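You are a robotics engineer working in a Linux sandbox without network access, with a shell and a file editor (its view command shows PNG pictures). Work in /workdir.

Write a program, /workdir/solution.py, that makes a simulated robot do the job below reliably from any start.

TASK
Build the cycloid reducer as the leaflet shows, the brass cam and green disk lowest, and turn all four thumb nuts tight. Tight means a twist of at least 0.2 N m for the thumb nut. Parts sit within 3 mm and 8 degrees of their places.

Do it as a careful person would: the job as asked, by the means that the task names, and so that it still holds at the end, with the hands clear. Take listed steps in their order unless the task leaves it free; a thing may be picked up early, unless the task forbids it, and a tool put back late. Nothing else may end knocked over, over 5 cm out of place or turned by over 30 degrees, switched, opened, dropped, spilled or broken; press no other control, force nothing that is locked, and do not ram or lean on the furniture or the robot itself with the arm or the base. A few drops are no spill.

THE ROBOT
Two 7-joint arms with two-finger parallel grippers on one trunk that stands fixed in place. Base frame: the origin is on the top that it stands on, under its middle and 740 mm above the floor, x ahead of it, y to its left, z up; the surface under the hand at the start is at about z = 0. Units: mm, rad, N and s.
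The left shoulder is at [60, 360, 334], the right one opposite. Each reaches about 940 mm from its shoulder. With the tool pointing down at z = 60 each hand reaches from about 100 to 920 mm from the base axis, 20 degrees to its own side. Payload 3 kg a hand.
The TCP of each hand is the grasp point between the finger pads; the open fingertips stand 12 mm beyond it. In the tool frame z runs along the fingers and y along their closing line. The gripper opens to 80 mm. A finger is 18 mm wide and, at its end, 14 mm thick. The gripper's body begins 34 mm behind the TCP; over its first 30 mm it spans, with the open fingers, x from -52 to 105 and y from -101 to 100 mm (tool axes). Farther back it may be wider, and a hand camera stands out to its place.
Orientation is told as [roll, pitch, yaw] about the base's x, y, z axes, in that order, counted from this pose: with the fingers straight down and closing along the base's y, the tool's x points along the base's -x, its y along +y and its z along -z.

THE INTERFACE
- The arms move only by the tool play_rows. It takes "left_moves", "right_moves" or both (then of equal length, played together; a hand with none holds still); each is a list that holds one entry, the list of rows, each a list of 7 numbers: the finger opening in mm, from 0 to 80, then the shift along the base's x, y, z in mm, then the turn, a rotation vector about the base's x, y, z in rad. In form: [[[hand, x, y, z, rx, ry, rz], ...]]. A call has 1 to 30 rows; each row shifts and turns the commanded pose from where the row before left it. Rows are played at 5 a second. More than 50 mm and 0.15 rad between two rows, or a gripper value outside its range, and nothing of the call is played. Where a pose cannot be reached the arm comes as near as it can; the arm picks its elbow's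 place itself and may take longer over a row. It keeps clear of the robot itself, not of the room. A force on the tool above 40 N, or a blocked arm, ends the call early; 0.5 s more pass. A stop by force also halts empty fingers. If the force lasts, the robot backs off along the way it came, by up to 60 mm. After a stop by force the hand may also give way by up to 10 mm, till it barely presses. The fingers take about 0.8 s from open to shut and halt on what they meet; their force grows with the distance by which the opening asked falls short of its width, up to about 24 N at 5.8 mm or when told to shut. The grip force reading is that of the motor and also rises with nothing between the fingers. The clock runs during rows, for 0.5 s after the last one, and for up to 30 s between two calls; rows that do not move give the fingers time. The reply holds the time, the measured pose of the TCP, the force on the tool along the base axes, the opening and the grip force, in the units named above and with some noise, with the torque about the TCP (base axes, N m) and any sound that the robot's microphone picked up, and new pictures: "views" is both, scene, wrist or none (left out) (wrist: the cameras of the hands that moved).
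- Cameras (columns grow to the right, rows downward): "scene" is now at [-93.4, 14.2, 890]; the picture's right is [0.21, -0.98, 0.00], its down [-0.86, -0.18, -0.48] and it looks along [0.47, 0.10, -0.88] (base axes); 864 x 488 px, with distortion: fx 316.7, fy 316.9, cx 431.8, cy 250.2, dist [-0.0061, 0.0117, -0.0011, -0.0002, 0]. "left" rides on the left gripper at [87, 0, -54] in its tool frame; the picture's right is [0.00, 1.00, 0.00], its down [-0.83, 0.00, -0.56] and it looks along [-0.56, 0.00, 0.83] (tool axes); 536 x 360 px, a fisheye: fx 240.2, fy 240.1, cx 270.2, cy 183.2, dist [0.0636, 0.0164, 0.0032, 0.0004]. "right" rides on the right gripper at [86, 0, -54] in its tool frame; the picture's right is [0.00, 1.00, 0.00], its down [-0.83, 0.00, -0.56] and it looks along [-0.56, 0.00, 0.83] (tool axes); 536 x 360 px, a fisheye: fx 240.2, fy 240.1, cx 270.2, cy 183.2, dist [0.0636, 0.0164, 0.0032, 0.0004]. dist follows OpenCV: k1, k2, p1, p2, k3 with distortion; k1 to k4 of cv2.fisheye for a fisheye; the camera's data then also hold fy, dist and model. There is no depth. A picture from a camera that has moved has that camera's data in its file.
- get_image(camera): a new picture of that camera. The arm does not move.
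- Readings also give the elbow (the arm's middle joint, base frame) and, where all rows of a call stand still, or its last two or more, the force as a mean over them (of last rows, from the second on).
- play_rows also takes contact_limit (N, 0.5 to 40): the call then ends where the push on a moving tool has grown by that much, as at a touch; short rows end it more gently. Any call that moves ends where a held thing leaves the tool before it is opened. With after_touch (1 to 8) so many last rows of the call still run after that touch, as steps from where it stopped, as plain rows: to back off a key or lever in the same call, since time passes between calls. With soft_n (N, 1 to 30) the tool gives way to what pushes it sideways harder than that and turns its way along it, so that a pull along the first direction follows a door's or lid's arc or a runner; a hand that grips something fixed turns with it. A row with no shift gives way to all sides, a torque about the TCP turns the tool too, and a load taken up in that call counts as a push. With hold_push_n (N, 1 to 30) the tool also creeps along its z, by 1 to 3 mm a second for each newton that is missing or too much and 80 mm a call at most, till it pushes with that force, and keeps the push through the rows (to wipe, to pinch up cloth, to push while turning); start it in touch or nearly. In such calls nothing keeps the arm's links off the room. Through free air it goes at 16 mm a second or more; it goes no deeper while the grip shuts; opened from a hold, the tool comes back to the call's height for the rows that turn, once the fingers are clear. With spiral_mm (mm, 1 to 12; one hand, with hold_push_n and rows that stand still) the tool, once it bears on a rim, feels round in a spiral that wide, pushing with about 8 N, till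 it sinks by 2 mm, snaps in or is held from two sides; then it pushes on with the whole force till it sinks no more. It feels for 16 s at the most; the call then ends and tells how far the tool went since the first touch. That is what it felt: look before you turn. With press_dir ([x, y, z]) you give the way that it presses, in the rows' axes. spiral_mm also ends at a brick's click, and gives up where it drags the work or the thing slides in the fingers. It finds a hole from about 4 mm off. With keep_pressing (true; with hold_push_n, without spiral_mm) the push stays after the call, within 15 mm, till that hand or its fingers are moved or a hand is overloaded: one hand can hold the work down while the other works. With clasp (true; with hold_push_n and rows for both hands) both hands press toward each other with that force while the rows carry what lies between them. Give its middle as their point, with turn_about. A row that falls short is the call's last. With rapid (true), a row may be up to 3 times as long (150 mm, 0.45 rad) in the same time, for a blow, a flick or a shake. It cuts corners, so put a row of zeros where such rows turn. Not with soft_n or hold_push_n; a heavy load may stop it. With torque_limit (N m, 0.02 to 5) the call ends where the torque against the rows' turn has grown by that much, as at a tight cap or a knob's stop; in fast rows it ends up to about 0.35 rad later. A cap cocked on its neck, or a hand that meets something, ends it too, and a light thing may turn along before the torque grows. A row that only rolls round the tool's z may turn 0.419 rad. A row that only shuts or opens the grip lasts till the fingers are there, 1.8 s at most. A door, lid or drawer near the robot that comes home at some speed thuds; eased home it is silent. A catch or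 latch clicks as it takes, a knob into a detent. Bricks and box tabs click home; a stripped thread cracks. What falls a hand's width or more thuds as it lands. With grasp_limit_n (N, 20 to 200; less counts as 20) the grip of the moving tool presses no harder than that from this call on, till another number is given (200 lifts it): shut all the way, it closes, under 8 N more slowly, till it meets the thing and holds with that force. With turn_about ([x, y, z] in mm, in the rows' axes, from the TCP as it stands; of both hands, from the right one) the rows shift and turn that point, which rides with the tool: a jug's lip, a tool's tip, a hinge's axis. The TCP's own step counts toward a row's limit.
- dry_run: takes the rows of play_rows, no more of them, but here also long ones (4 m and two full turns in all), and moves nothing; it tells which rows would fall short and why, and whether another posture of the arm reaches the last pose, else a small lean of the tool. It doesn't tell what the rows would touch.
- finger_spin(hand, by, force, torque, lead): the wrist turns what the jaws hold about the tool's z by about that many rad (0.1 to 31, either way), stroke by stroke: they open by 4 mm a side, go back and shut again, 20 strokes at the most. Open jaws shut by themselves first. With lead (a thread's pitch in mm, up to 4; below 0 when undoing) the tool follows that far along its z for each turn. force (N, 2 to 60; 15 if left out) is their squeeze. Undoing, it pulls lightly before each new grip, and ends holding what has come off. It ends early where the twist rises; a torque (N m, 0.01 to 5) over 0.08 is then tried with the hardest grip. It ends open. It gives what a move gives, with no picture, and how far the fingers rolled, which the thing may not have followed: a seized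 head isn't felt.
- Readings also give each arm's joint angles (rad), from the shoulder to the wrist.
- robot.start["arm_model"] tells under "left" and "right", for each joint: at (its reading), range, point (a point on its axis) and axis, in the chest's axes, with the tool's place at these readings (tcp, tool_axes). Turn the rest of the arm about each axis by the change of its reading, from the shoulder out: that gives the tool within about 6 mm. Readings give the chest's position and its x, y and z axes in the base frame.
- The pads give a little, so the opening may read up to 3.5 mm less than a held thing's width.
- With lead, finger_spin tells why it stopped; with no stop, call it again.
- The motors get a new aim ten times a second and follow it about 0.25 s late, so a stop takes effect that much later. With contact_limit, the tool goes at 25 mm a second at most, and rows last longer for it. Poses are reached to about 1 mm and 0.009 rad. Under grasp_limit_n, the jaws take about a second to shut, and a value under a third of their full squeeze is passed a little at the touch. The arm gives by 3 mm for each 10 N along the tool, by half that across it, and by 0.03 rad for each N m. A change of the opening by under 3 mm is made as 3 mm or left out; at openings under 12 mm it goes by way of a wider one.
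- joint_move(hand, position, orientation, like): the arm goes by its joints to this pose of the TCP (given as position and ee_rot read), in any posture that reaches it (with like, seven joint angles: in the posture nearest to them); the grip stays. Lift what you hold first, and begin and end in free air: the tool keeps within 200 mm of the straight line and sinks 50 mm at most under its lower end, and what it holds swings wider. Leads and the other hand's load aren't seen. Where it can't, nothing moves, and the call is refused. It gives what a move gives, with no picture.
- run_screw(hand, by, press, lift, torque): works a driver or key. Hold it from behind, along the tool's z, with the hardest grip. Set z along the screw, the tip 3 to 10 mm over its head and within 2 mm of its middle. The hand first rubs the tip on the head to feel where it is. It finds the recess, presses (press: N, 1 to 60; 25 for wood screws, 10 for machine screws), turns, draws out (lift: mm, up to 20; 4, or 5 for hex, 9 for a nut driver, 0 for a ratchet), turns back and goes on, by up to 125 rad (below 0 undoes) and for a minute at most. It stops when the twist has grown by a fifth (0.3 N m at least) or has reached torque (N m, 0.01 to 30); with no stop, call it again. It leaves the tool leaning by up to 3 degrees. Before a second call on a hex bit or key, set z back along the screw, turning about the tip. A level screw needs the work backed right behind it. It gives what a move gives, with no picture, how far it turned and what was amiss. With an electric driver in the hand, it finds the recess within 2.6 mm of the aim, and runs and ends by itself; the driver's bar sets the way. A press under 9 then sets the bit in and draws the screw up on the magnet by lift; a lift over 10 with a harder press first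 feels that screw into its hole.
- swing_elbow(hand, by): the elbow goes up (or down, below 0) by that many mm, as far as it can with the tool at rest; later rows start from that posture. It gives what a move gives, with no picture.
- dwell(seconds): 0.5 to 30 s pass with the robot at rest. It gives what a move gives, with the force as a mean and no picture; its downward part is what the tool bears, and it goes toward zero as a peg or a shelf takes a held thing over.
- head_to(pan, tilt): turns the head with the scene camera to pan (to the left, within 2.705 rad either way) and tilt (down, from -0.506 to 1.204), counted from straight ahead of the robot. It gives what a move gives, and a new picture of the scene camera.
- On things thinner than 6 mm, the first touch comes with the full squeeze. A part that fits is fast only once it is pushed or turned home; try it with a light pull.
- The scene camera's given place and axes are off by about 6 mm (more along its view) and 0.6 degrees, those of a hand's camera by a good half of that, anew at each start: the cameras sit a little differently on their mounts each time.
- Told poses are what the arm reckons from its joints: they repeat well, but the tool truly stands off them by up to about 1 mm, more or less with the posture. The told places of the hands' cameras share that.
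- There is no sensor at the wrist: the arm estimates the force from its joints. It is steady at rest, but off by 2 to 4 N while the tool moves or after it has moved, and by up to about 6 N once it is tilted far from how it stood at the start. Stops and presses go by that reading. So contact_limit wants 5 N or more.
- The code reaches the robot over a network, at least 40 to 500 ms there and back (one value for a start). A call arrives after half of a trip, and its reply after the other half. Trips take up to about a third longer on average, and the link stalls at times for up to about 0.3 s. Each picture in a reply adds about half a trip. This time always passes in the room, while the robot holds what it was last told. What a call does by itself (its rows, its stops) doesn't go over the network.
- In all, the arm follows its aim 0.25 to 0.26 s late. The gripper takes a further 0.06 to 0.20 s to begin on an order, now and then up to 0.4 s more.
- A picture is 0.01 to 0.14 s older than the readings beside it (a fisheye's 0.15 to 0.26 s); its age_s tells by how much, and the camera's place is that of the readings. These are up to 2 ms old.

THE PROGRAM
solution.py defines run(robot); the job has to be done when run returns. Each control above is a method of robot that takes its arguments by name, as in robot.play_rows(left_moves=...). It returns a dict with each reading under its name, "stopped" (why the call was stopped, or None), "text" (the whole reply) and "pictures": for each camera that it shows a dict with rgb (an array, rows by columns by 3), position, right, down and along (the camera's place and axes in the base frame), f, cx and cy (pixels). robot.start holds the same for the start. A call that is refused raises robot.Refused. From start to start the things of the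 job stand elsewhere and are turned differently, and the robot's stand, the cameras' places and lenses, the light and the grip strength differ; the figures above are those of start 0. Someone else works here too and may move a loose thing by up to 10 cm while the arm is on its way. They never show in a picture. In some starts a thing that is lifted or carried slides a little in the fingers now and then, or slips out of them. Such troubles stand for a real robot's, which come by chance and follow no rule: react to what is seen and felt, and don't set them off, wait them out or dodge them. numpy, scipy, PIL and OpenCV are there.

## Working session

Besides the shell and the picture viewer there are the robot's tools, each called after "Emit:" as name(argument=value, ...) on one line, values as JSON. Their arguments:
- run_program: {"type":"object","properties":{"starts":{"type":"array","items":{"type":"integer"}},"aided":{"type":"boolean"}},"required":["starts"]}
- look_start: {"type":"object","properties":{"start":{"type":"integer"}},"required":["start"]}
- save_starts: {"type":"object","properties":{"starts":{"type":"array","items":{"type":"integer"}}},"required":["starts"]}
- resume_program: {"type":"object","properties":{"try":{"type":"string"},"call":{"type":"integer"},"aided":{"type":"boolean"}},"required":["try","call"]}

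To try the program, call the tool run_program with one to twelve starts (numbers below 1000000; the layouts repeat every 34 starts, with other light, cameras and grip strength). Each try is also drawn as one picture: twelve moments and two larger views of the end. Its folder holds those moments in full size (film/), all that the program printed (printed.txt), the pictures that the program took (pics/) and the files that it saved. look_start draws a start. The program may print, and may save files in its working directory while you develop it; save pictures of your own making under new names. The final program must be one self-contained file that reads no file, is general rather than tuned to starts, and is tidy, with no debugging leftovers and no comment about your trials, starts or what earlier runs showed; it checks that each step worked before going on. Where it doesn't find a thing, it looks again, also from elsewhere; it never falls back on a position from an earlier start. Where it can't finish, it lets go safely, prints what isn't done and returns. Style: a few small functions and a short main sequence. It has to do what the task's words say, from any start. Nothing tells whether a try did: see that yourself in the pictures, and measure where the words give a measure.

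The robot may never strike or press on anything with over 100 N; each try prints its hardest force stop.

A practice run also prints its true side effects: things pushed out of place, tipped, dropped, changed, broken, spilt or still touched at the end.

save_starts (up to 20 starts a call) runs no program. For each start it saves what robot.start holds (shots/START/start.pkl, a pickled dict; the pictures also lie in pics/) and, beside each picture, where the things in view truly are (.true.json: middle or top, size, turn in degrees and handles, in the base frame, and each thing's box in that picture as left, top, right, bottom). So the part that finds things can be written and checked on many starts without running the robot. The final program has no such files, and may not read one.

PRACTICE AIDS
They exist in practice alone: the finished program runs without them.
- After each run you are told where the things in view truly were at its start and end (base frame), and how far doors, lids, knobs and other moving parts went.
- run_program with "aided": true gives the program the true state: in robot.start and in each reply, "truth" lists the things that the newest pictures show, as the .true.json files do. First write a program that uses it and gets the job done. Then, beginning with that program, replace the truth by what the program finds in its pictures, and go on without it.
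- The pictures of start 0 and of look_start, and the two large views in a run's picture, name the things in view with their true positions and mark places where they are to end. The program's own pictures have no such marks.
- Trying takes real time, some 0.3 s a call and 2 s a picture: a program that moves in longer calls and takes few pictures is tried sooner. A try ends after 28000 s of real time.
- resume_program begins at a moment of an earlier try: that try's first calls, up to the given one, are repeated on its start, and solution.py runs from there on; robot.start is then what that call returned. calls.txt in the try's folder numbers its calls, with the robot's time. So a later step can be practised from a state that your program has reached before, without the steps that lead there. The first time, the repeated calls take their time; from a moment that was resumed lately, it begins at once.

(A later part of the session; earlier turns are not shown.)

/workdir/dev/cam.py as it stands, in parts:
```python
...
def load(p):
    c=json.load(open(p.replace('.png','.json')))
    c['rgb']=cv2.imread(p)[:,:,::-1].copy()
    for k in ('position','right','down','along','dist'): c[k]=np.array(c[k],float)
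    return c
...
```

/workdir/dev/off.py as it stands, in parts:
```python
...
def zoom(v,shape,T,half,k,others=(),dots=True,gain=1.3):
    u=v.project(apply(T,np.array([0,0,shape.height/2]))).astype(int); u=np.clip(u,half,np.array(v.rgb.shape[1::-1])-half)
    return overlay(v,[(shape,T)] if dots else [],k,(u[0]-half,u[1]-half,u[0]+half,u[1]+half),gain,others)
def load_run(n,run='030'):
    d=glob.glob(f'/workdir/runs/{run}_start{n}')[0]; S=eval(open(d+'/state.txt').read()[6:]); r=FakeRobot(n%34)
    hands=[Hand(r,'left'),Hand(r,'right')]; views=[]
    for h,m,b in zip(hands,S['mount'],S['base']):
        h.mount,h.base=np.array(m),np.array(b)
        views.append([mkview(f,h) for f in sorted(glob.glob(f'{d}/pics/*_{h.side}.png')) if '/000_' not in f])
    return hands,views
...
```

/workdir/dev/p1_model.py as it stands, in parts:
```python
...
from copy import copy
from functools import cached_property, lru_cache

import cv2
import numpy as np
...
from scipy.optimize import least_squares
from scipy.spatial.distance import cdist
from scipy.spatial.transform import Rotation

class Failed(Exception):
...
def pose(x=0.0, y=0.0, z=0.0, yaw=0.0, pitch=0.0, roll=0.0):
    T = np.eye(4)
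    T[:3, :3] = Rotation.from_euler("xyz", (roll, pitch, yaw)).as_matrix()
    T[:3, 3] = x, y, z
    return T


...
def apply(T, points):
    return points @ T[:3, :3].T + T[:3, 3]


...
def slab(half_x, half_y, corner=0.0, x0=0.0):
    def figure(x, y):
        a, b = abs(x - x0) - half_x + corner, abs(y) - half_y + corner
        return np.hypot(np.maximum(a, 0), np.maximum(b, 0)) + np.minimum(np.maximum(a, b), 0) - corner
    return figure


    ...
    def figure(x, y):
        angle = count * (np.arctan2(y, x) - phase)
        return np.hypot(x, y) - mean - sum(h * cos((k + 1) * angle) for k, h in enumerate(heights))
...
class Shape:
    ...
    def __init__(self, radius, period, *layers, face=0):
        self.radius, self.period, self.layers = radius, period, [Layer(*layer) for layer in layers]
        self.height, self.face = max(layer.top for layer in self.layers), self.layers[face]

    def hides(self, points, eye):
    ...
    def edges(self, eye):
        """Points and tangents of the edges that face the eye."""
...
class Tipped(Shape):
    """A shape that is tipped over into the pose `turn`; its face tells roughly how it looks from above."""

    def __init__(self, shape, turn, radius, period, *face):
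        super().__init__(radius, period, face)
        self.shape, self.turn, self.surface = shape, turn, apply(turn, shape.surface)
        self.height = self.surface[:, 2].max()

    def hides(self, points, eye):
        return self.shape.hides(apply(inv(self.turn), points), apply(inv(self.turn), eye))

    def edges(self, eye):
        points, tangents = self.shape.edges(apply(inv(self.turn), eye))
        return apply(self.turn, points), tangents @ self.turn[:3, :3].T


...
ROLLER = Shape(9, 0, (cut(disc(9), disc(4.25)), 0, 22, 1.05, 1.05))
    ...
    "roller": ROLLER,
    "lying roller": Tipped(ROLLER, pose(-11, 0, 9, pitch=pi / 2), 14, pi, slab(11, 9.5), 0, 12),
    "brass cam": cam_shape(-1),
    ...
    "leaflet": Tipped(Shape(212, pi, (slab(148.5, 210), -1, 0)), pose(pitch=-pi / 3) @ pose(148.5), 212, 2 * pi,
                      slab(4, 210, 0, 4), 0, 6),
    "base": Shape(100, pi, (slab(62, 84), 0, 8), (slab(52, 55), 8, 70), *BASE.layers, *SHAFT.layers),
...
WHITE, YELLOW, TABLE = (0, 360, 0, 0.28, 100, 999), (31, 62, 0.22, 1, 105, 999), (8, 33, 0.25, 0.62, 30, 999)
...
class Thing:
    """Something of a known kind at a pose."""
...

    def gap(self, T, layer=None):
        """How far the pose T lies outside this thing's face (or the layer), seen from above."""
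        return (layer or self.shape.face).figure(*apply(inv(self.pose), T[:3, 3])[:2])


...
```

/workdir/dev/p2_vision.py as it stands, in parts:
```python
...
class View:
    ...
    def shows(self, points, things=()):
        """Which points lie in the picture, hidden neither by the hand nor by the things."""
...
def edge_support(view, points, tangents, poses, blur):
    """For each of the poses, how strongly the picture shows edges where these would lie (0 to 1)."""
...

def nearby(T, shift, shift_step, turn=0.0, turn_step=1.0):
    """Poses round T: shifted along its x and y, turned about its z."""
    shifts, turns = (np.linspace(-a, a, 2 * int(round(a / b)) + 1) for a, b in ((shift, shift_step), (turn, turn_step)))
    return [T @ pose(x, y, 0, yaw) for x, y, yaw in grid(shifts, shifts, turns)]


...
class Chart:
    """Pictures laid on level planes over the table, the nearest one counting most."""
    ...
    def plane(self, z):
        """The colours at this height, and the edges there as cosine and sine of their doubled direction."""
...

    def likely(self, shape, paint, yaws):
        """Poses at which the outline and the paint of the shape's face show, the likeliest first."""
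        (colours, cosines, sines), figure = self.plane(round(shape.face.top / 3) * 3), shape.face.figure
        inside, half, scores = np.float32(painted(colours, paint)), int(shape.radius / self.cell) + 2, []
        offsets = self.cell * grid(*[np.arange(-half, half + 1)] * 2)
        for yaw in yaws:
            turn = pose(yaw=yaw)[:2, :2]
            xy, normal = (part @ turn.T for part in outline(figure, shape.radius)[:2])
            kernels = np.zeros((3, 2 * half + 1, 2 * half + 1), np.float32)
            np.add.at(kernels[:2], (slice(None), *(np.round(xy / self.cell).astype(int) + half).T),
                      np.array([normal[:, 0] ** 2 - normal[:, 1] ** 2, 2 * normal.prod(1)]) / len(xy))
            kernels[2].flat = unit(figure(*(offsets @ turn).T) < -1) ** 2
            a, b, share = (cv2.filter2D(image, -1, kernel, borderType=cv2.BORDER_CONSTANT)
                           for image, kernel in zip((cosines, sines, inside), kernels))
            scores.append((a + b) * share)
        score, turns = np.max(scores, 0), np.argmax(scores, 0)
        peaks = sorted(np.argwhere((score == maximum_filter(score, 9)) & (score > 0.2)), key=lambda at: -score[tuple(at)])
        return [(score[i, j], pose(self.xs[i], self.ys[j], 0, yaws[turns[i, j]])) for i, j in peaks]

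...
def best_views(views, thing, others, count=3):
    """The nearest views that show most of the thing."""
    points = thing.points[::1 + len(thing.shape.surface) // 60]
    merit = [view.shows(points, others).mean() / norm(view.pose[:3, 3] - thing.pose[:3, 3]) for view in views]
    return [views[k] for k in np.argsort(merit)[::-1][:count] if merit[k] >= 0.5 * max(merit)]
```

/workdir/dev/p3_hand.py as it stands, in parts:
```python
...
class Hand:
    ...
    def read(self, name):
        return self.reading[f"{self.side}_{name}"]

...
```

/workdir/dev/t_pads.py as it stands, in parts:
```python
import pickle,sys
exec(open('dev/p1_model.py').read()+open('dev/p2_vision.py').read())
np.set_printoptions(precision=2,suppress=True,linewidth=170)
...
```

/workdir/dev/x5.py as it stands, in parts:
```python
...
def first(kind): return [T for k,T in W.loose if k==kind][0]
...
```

View /workdir/start0/pics/000_scene.png

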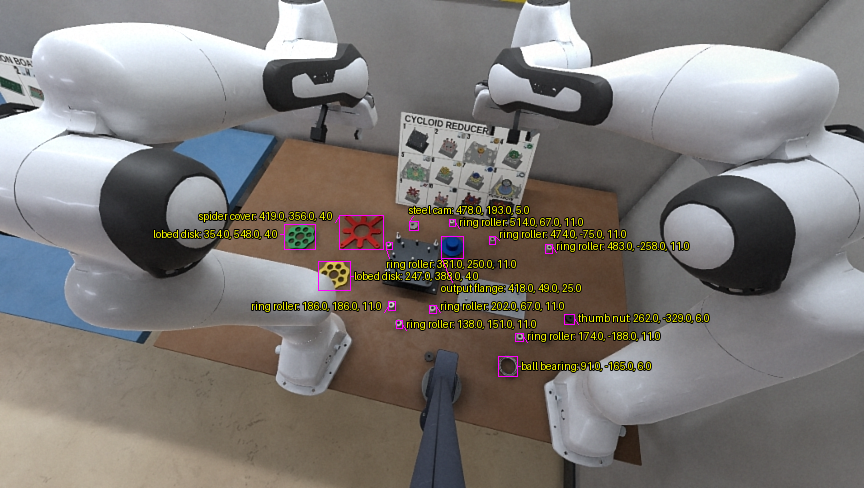

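```bash
cd /workdir/dev; (OMP_NUM_THREADS=1 python3 t_det.py 1 18 2 3 6 7 > /tmp/det_a.txt 2>&1 &); OMP_NUM_THREADS=1 python3 t_det.py 10 13 14 20 24 33 > /tmp/det_b.txt 2>&1; sleep 10; cat /tmp/det_a.txt /tmp/det_b.txt
```

```text
1 base [(0.71, array([ 0.13, -0.39])), (0.55, array([-180.73, -525.09]))] edges (np.float64(732.0), np.float64(-449.1214526868238)) 1.3485217094421387
    leaflet 0.80*0.60:[506,181] | 0.37*0.21:[621,181] -1.8 
    rack 0.92*0.79:[230,-50] | 0.39*0.67:[570,170] -90.1 
    cover 0.84*0.71:c0.8  
    green disk 0.88*0.75:d4.0  
    yellow disk 0.94*0.86:d2.6  
    flange 0.90*0.72:f0.3  
    bearing 0.86*0.65:b1.0 | 0.33*1.00:[717,381]  
    brass cam 0.89*0.81:c1.2 -57.5 [-61.0]
    steel cam 0.90*0.76:c0.9 | 0.34*0.30:r2.1 159.6 [-14.0]
    nut 0.68*0.91:[369,-106] 0.66*0.90:[333,-154] 0.65*0.88:[447,-83] 0.68*0.84:n1.5 | 0.35*0.40:[212,125]  
    roller r0.87*0.80:r0.6 r0.88*0.72:r0.5 r0.86*0.67:r0.4 r0.84*0.67:r1.2 r0.80*0.64:r1.0 r0.81*0.60:r0.8 r0.84*0.56:r1.3 l0.43*0.73:[522,168] | l0.43*0.47:[119,-332]  
    27 s
18 base [(0.7, array([-2.26, -1.51])), (0.55, array([-173.45, -154.3 ]))] edges (np.float64(735.0), np.float64(-836.8133018275937)) 1.066969871520996
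    leaflet 0.80*0.96:[502,-307] | 0.43*0.50:[613,-322] 2.5 
    rack 0.93*0.50:[230,-449] | 0.55*0.56:[549,-192] -90.1 
    cover 0.76*0.68:c1.1  
    green disk 0.87*0.49:d2.6  
    yellow disk 0.94*0.67:d2.2  
    flange 0.70*0.60:f3.5 | 0.24*0.14:[675,516]  
    bearing 0.75*0.68:b1.2 | 0.42*0.32:[60,286]  
    brass cam 0.89*0.66:c0.7 -10.2 [-1.0]
    steel cam 0.88*0.70:c1.2 | 0.32*0.39:[148,-513] 30.9 [-155.0]
    nut 0.64*0.81:[392,-444] 0.60*0.82:n1.2 0.51*0.67:[171,-650] 0.49*0.68:[81,-611] | 0.34*0.26:[387,842]  
    roller r0.83*0.68:r1.2 r0.82*0.68:r0.8 r0.84*0.65:r1.6 r0.85*0.62:r1.7 r0.74*0.70:r1.3 r0.84*0.57:r2.3 r0.81*0.57:r0.5 l0.44*0.92:[514,-211] | r0.82*0.42:r0.6  
    25 s
2 base [(0.71, array([ 3.23, -0.07])), (0.57, array([-214.93, -196.01]))] edges (np.float64(786.0), np.float64(-800.9369873675796)) 1.2010302543640137
    leaflet 0.83*0.62:[565,-167] | 0.36*0.36:[797,536] 2.8 
    rack 0.92*0.69:[281,-401] | 0.49*0.59:[659,-1] -90.1 
    cover 0.79*0.79:c1.6  
    green disk 0.90*0.76:d2.6  
    yellow disk 0.93*0.69:d2.1  
    flange 0.81*0.38:f0.3  
    bearing 0.85*0.54:b0.7 | 0.44*0.35:[589,-351]  
    brass cam 0.76*0.75:c2.1 52.3 [53.0]
    steel cam 0.74*0.70:c3.4 | 0.36*0.62:[582,-361] -76.9 [99.0]
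    nut 0.60*0.91:[368,-485] 0.62*0.88:[521,-370] 0.59*0.85:n2.3 0.58*0.53:[466,-241] | 0.36*0.73:[416,838]  
    roller r0.83*0.66:r0.8 r0.78*0.68:r2.4 r0.79*0.57:r0.1 r0.76*0.54:r0.3 r0.78*0.53:r1.5 r0.77*0.52:r0.4 r0.83*0.47:r0.7 r0.79*0.49:r1.3 | l0.42*0.58:[126,-348]  
    25 s
3 base [(0.7, array([ 1.32, -1.48])), (0.57, array([-218.32, -496.2 ]))] edges (np.float64(783.0), np.float64(-498.8258611761396)) 1.2352409362792969
    leaflet 0.79*0.59:[514,145] | 0.30*0.46:[811,600] 4.4 
    rack 0.89*0.84:[279,-99] | 0.36*0.94:[602,309] -90.1 
    cover 0.85*0.96:c1.1  
    green disk 0.92*0.90:d1.9  
    yellow disk 0.94*0.83:[107,504]  
    flange 0.89*0.73:f0.4  
    bearing 0.80*0.73:b2.5 | 0.36*0.44:[273,109]  
    brass cam 0.88*0.79:c0.8 148.9 [153.0]
    steel cam 0.87*0.82:c0.4 | 0.39*0.39:r4.8 -112.6 [70.0]
    nut 0.66*0.97:n0.7 0.67*0.94:[500,-216] 0.66*0.91:[207,-260] 0.65*0.91:n0.3 | 0.38*0.46:[262,75]  
    roller r0.87*0.75:r0.8 r0.84*0.74:r0.3 r0.87*0.72:r0.5 r0.86*0.68:r0.9 r0.87*0.64:r0.7 r0.86*0.59:r0.7 r0.67*0.74:r0.6 l0.48*0.64:[514,332] | r0.55*0.54:r0.4  
    26 s
6 base [(0.72, array([-1.33, -2.59])), (0.6, array([286.69,   5.87]))] edges (np.float64(783.0), np.float64(-596.798021461695)) 1.1624622344970703
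    leaflet 0.82*0.67:[575,24] | 0.41*0.32:[731,-37] -1.7 
    rack 0.92*0.82:[271,-249] | 0.44*0.63:[676,184] 77.6 
    cover 0.83*0.94:c0.6  
    green disk 0.89*0.80:d2.5  
    yellow disk 0.94*0.85:d2.6  
    flange 0.83*0.71:f0.7  
    bearing 0.77*0.67:b2.1 | 0.36*0.39:[589,-149]  
    brass cam 0.79*0.89:c1.2 169.9 [172.0]
    steel cam 0.80*0.78:c1.2 | 0.40*0.36:r1.1 66.4 [-122.0]
    nut 0.63*0.84:[616,-303] 0.64*0.83:n0.8 0.61*0.83:[404,-442] 0.60*0.80:[409,-223] | 0.32*0.51:[262,123]  
    roller r0.88*0.74:r0.9 r0.87*0.69:r0.5 r0.83*0.71:r0.9 r0.83*0.70:r1.0 r0.85*0.65:r0.7 l0.72*0.68:r0.5 r0.82*0.60:r1.2 r0.84*0.57:r0.5 | l0.43*0.70:[119,-332]  
    26 s
7 base [(0.71, array([-1.07, -0.21])), (0.52, array([-228.95, -174.38]))] edges (np.float64(780.0), np.float64(-792.6031176894776)) 1.143244981765747
    leaflet 0.83*0.77:[565,-115] | 0.41*0.35:[715,-90] 0.7 
    rack 0.92*0.82:[279,-359] | 0.46*0.85:[662,46] -89.7 
    cover 0.81*0.96:c1.1  
    green disk 0.89*0.82:d2.3  
    yellow disk 0.94*0.85:d0.7  
    flange 0.86*0.69:f0.3 | 0.24*0.19:[715,557]  
    bearing 0.82*0.69:b3.5 | 0.43*0.37:[586,-300]  
    brass cam 0.76*0.89:c0.5 42.5 [43.0]
    steel cam 0.88*0.85:c1.1 | 0.38*0.31:r3.1 -99.3 [83.0]
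    nut 0.70*0.95:[400,-468] 0.68*0.96:[449,-545] 0.63*0.95:[390,-290] 0.65*0.91:n0.4 | 0.33*0.36:[779,-572]  
    roller r0.86*0.81:r0.4 r0.80*0.87:r2.3 r0.82*0.83:r1.8 r0.86*0.78:r1.2 r0.85*0.73:r0.8 r0.85*0.63:r1.1 r0.80*0.59:r0.5 r0.63*0.63:r0.4 | l0.50*0.68:[581,-125]  
    25 s
10 base [(0.73, array([1.8, 0.6])), (0.54, array([-179.76, -325.54]))] edges (np.float64(735.0), np.float64(-649.321834910349)) 1.2374961376190186
    leaflet 0.81*0.60:[511,5] | 0.64*0.42:[507,50] 3.7 
    rack 0.90*0.80:[260,-256] | 0.39*0.68:[564,114] 84.5 
    cover 0.83*0.84:c1.6  
    green disk 0.89*0.90:d1.0  
    yellow disk 0.95*0.87:d1.5  
    flange 0.86*0.55:f0.3  
    bearing 0.88*0.81:b1.5 | 0.43*0.40:[540,-164]  
    brass cam 0.82*0.73:c1.7 -13.1 [-19.0]
    steel cam 0.82*0.71:c1.7 | 0.41*0.39:r2.8 -71.9 [109.0]
    nut 0.64*0.91:[260,-423] 0.63*0.88:[373,-221] 0.61*0.82:[53,-236] 0.61*0.80:n1.6 | 0.31*0.39:[307,75]  
    roller r0.85*0.75:r0.7 r0.84*0.72:r1.6 r0.82*0.73:r2.3 r0.85*0.67:r0.6 r0.83*0.64:r1.5 l0.71*0.70:r1.7 r0.81*0.62:r1.3 r0.77*0.53:r1.4 | l0.43*0.60:[119,-331]  
    27 s
13 base [(0.73, array([3.02, 0.42])), (0.58, array([-222.08, -203.46]))] edges (np.float64(783.0), np.float64(-797.5625926661382)) 1.0680739879608154
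    leaflet 0.88*0.78:[566,-158] | 0.55*0.43:[712,-113] 0.1 
    rack 0.90*0.68:[234,-417] | 0.41*0.98:[672,3] 76.5 
    cover 0.80*0.76:c1.4  
    green disk 0.89*0.72:d2.9  
    yellow disk 0.94*0.80:d1.5  
    flange 0.67*0.68:f2.8 | 0.25*0.16:[714,567]  
    bearing 0.82*0.64:b3.2 | 0.43*0.42:[584,-346]  
    brass cam 0.84*0.87:c0.2 -134.0 [-134.0]
    steel cam 0.89*0.76:c1.2 | 0.31*0.59:[577,-355] 97.2 [-94.0]
    nut 0.67*0.89:[417,-369] 0.64*0.87:n2.5 0.64*0.82:[571,-514] 0.61*0.85:[418,-297] | 0.33*0.44:[262,-75]  
    roller r0.85*0.77:r1.6 r0.83*0.65:r0.2 r0.81*0.66:r1.6 r0.85*0.62:r0.1 r0.84*0.62:r1.5 r0.84*0.61:r0.5 r0.86*0.53:r0.9 l0.72*0.61:r1.2 | l0.48*0.83:[582,-168]  
    25 s
14 base [(0.74, array([-0.62, -0.09])), (0.58, array([269.13, -37.9 ]))] edges (np.float64(780.0), np.float64(-693.2017691295189)) 1.2721524238586426
    leaflet 0.83*0.44:[556,-47] | 0.46*0.28:[692,-48] -0.4 
    rack 0.89*0.83:[275,-302] | 0.51*0.48:[608,64] -87.6 
    cover 0.78*0.86:c2.0  
    green disk 0.90*0.79:d1.0  
    yellow disk 0.94*0.81:d1.3  
    flange 0.85*0.53:f1.1 | 0.26*0.22:[717,660]  
    bearing 0.78*0.63:b2.8 | 0.41*0.00:[60,-430]  
    brass cam 0.76*0.60:c0.2 -25.8 [-18.0]
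    steel cam 0.84*0.55:c1.5 | 0.39*0.45:r5.0 -110.2 [67.0]
    nut 0.66*0.83:[430,-389] 0.63*0.82:[567,-412] 0.60*0.79:n1.0 0.58*0.77:[226,-536] | 0.34*0.69:[264,-90]  
    roller r0.83*0.72:r0.7 r0.83*0.64:r0.5 r0.79*0.65:r0.9 r0.85*0.56:r0.4 r0.79*0.59:r0.5 r0.78*0.53:r0.2 r0.77*0.50:r0.4 r0.79*0.47:r0.2 | l0.43*0.81:[119,-333]  
    26 s
20 base [(0.7, array([-1.3 ,  0.91])), (0.53, array([274.87, 303.76]))] edges (np.float64(783.0), np.float64(-791.7436530997052)) 1.145918607711792
    leaflet 0.82*0.71:[562,-32] | 0.46*0.37:[702,-29] -1.2 
    rack 0.86*0.90:[298,-375] | 0.37*0.69:[658,-191] -65.4 
    cover 0.82*0.83:c1.0  
    green disk 0.91*0.75:d1.0  
    yellow disk 0.94*0.81:d2.3  
    flange 0.82*0.76:f1.0 | 0.24*0.14:[718,570]  
    bearing 0.85*0.68:b2.8 | 0.43*0.36:[61,287]  
    brass cam 0.84*0.76:c1.5 -123.6 [-124.0]
    steel cam 0.87*0.74:c0.7 | 0.40*0.35:r1.8 66.0 [-117.0]
    nut 0.69*0.95:[452,-537] 0.67*0.93:n0.3 0.67*0.93:[450,-609] 0.69*0.82:[481,-200] | 0.36*0.35:[419,844]  
    roller r0.85*0.80:r0.4 r0.86*0.79:r0.5 r0.85*0.78:r0.4 r0.87*0.66:r0.7 r0.77*0.66:r0.3 r0.85*0.57:r0.3 l0.70*0.69:r0.6 r0.83*0.53:r0.7 | l0.40*0.83:[119,-331]  
    26 s
24 base [(0.7, array([-0.01, -0.77])), (0.57, array([-216.  , -495.77]))] edges (np.float64(783.0), np.float64(-497.8940474785942)) 1.3120546340942383
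    leaflet 0.84*0.54:[535,229] | 0.33*0.30:[735,95] -3.1 
    rack 0.94*0.78:[279,-99] | 0.39*0.48:[593,343] -89.9 
    cover 0.83*0.90:c0.7  
    green disk 0.89*0.75:d1.4  
    yellow disk 0.94*0.87:d0.2  
    flange 0.90*0.74:f1.2  
    bearing 0.79*0.70:b0.7 | 0.35*0.49:[552,89]  
    brass cam 0.87*0.75:c1.3 124.8 [127.0]
    steel cam 0.89*0.86:c0.2 | 0.29*0.44:[702,71] -9.7 [174.0]
    nut 0.66*0.96:n1.5 0.69*0.91:[537,-217] 0.64*0.89:[492,-30] 0.66*0.86:[351,-328] | 0.39*0.34:[261,75]  
    roller r0.85*0.79:r1.2 r0.81*0.80:r0.5 r0.85*0.75:r1.1 r0.86*0.73:r0.2 r0.79*0.79:r0.2 r0.82*0.65:r1.2 r0.81*0.65:r2.1 r0.85*0.60:r0.9 | l0.50*0.53:[555,419]  
    26 s
33 base [(0.66, array([ 0.17, -1.27])), (0.59, array([377.96, -45.07]))] edges (np.float64(735.0), np.float64(-742.4512453892078)) 1.1758859157562256
    leaflet 0.83*0.69:[516,-112] | 0.33*0.47:[632,-106] 2.3 
    rack 0.91*0.78:[243,-361] | 0.41*0.47:[608,52] 63.5 
    cover 0.81*0.96:c0.9  
    green disk 0.90*0.77:d1.9  
    yellow disk 0.93*0.71:d2.2  
    flange 0.89*0.63:f2.1 | 0.26*0.19:[671,615]  
    bearing 0.84*0.68:b1.4 | 0.44*0.39:[541,-297]  
    brass cam 0.86*0.86:c0.8 112.2 [118.0]
    steel cam 0.86*0.82:c0.7 | 0.38*0.32:r1.7 45.1 [-139.0]
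    nut 0.68*0.85:[453,-393] 0.62*0.87:n1.0 0.60*0.84:[556,-523] 0.60*0.76:[256,-578] | 0.35*0.34:[307,-60]  
    roller r0.84*0.75:r1.0 r0.85*0.70:r1.6 r0.85*0.69:r2.2 r0.84*0.70:r0.7 r0.85*0.63:r0.3 r0.87*0.56:r0.4 r0.81*0.55:r1.1 r0.69*0.49:r0.6 | l0.43*0.65:[120,385]  
    25 s
```

```bash
cd /workdir; ls runs | tr '\n' ' '; for r in 023 024 025 026 027; do echo == $r; grep -h -i -E "spin|rolled|stroke" runs/${r}_*/printed.txt | cut -c1-330 | head -7; done; tail -5 runs/026_*/calls.txt | cut -c1-250
```

```text
002_start1 004_start0 005_start0 006_start0 007_start0 008_start0 009_start0 010_start0 011_start0 012_start0 013_start0 014_start7 015_start7 016_start0 017_start0 018_start0 019_start0 020_start0 021_start0 022_start0 023_start0 024_start0 025_start0 026_start0 027_start0 028_start0 029_start1 029_start18 030_start1 030_start10 030_start13 030_start14 030_start18 030_start2 030_start20 030_start24 030_start3 030_start33 030_start6 030_start7 031_start3 == 023
== 024
    spin 62.9 t: 721.9
fingers rolled: 17.628
strokes: 7 ['stopped', 'text', 't', 'chest position', 'chest axes', 'head pan, tilt', 'fingers rolled', 'strokes', 'truth', 'pictures']
    spin 61.7 t: 784.5
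fingers rolled: 15.708
strokes: 6 ['stopped', 'text', 't', 'chest position', 'chest axes', 'head pan, tilt', 'fingers rolled', 'strokes', 'truth', 'pictures']
    spin 72.4 t: 857.8
== 025
== 026
== 027
0.08 35 s z 125.2 : 5.445; strokes: 4; stopped: the twist at the wrist rose to the torque asked for ('nut -14.6 z 110.0', [131.0])
0.12 12 s z 125.1 : 0.035; strokes: 2; stopped: the twist at the wrist rose to the torque asked for ('nut -17.3 z 109.8', [127.0])
0.16 12 s z 124.9 : 0.017; strokes: 2; stopped: the twist at the wrist rose to the torque asked for ('nut 14.6 z 109.9', [125.0])
0.2 12 s z 124.8 : 0.017; strokes: 2; stopped: the twist at the wrist rose to the torque asked for ('nut 11.6 z 109.7', [120.0])
0.25 12 s z 124.9 : 0.035; strokes: 2; stopped: the twist at the wrist rose to the torque asked for ('nut 3.9 z 109.9', [113.0])
0.3 12 s z 124.7 : 0.035; strokes: 2; stopped: the twist at the wrist rose to the torque asked for ('nut 1.6 z 109.9', [110.0])
0.4 23 s z 124.7 : 2.007; strokes: 3 ('nut 0.6 z 109.9', [108.0])
564 1035.3 s play_rows
565 1036.0 s play_rows
566 1036.8 s play_rows
567 1037.6 s play_rows
568 1038.6 s play_rows
```

```bash
cd /workdir; f=$(ls runs/*/dry.json runs/*/*/dry.json 2>/dev/null | tail -1); echo $f; python3 - <<EOF
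import json,collections
d=json.load(open("$f"))
for r in (113,125,140):
  for b in (-55,-20,15,50,80):
    for side in ('left','right'):
        g=[(p,y,s) for R,B,S,p,y,s,n,t in d if (R,B,S)==(r,b,side) and 'fall short' not in t]
        if g and r<140: print(r,b,side,g[:12])
print(collections.Counter(t[t.find('fall short'):][:110] for *_,t in d).most_common(6))
EOF
```

```text
runs/028_start0/dry.json
113 -55 right [(0.9, -60, 250)]
125 -55 right [(0.9, -80, 255), (0.9, -60, 261), (0.9, -40, 259)]
125 -20 left [(-0.55, -180, 720)]
125 -20 right [(0.9, -40, 257), (0.9, -20, 261), (0.9, 0, 257)]
125 15 left [(-0.55, -180, 650), (-0.55, -160, 615), (0.9, 0, 681), (0.9, 20, 627)]
125 15 right [(0.9, 0, 259), (0.9, 20, 261)]
125 50 left [(-0.55, -140, 514), (-0.55, -120, 493)]
125 50 right [(0.9, 40, 260), (0.9, 60, 260)]
125 80 left [(-0.55, -100, 451)]
125 80 right [(0.9, 80, 261), (0.9, 100, 257)]
[('h', 62), ("fall short: row 9, 10, 11 (row 9: the arm would meet the robot's body; short by 12.0 mm and 0.0 rad; no clear ", 6), ("fall short: row 9, 10, 11 (row 9: the arm would meet the robot's body; short by 16.0 mm and 0.0 rad; no clear ", 5), ('fall short: row 8, 9, 10, 11 (row 8: the arm would meet the other arm; short by 39.0 mm and 0.14 rad; no clear', 4), ("fall short: row 5, 6 (row 5: the arm would meet the robot's body; short by 10.0 mm and 0.0 rad; no clear postu", 4), ("fall short: row 10, 11 (row 10: the arm would meet the robot's body; short by 10.0 mm and 0.0 rad; no clear po", 4)]
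```

```bash
cd /workdir/dev; cp p*_*.py old/ 2>/dev/null
python3 - <<'EOF'
import re
s=open('p1_model.py').read()
s=s.replace("""from functools import cached_property, lru_cache
""","""from functools import cached_property, lru_cache
from itertools import product
""").replace("from scipy.spatial.distance import cdist\n","from scipy.spatial import cKDTree\n")
s=s.replace("""        self.height, self.face = max(layer.top for layer in self.layers), self.layers[face]
""","""        self.height, self.face, self.turn = max(layer.top for layer in self.layers), self.layers[face], np.eye(4)
""")
s=s.replace("""its face tells roughly how it looks from above.\"\"\"

    def __init__(self, shape, turn, radius, period, *face):
        super().__init__(radius, period, face)""","""its layers tell roughly how it looks from above.\"\"\"

    def __init__(self, shape, turn, radius, period, *layers):
        super().__init__(radius, period, *layers)""")
s=s.replace("14, pi, slab(11, 9.5), 0, 12)","14, pi, (slab(11, 9.5), 0, 12))")
s=s.replace("slab(4, 210, 0, 4), 0, 6),","(slab(4, 210, 0, 4), 0, 6), (slab(150, 210, 0, 150), 0, 257)),")
s=s.replace('''    def gap(self, T, layer=None):
        """How far the pose T lies outside this thing's face (or the layer), seen from above."""
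        return (layer or self.shape.face).figure(*apply(inv(self.pose), T[:3, 3])[:2])
''','''    def gap(self, T):
        """How far the pose T lies outside this thing, seen from above."""
        return min(layer.figure(*apply(inv(self.pose), T[:3, 3])[:2]) for layer in self.shape.layers)
''')
open('p1_model.py','w').write(s)
s=open('p2_vision.py').read()
s=s.replace('''def nearby(T,''','''def best_of(shape, poses, views, others=()):
    """Of poses in which different edges show, the one whose edges the views support most."""
    def support(T, view):
        points, tangents = view.edges(shape, T, others)
        return edge_support(view, points, tangents, [T], 0.8)[0] * len(points)
    return max(poses, key=lambda T: sum(support(T, view) for view in views))


def nearby(T,''')
s=s.replace('''    def likely(self, shape, paint, yaws):
        """Poses at which the outline and the paint of the shape's face show, the likeliest first."""
        (colours, cosines, sines), figure = self.plane(round(shape.face.top / 3) * 3), shape.face.figure''','''    def likely(self, shape, paint, yaws, floor=0):
        """Scores and poses at which the outline and the paint of the shape's face show, the likeliest first."""
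        (colours, cosines, sines), figure = self.plane(round((floor + shape.face.top) / 3) * 3), shape.face.figure''')
open('p2_vision.py','w').write(s)
EOF
cat > t_l1.py <<'EOF'
from off import *
n=1
hands,(a,b)=load_run(n); views=a[:10]+b[:10]
known=[Thing(k,T) for k,T in pickle.load(open(f'/tmp/known{n}.pkl','rb'))][:-1]
c=Chart(views,known,1.5)
for fl in (0,6,9):
    print(fl,[(round(float(s),2),T[:2,3]) for s,T in c.likely(ROLLER,WHITE,[0],fl)[:3]])
th=Thing('roller',pose(263,119,8))
print([round(v.shows(th.points,known).mean(),2) for v in views])
i,j=np.searchsorted(c.xs,263),np.searchsorted(c.ys,119)
ims=[cv2.resize(np.clip(c.plane(z)[0][i-50:i+50,j-50:j+50],0,255).astype('uint8'),None,fx=3,fy=3)[:,:,::-1] for z in (21,30)]
vs=best_views(views,th,known)
ims+=[cv2.resize(zoom(v,ROLLER,th.pose,50,3,known,False),(300,300)) for v in vs]
cv2.imwrite('/workdir/pics/a.png',np.hstack(ims))
EOF
python3 t_l1.py
```

```text
0 [(0.88, array([ 192.  , -231.62])), (0.88, array([  40.5 , -171.62])), (0.86, array([435.  , -18.62]))]
6 [(0.79, array([  43.5 , -171.62])), (0.76, array([ 192.  , -231.62])), (0.7, array([393.  , 164.38]))]
9 [(0.73, array([  45.  , -171.62])), (0.65, array([ 192.  , -230.12])), (0.64, array([264.  , 119.38]))]
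[np.float64(0.0), np.float64(0.0), np.float64(0.0), np.float64(0.5), np.float64(1.0), np.float64(0.0), np.float64(0.46), np.float64(0.0), np.float64(0.0), np.float64(0.99), np.float64(0.0), np.float64(0.0), np.float64(0.0), np.float64(0.0), np.float64(1.0), np.float64(0.0), np.float64(0.0), np.float64(0.0), np.float64(1.0), np.float64(1.0)]
```

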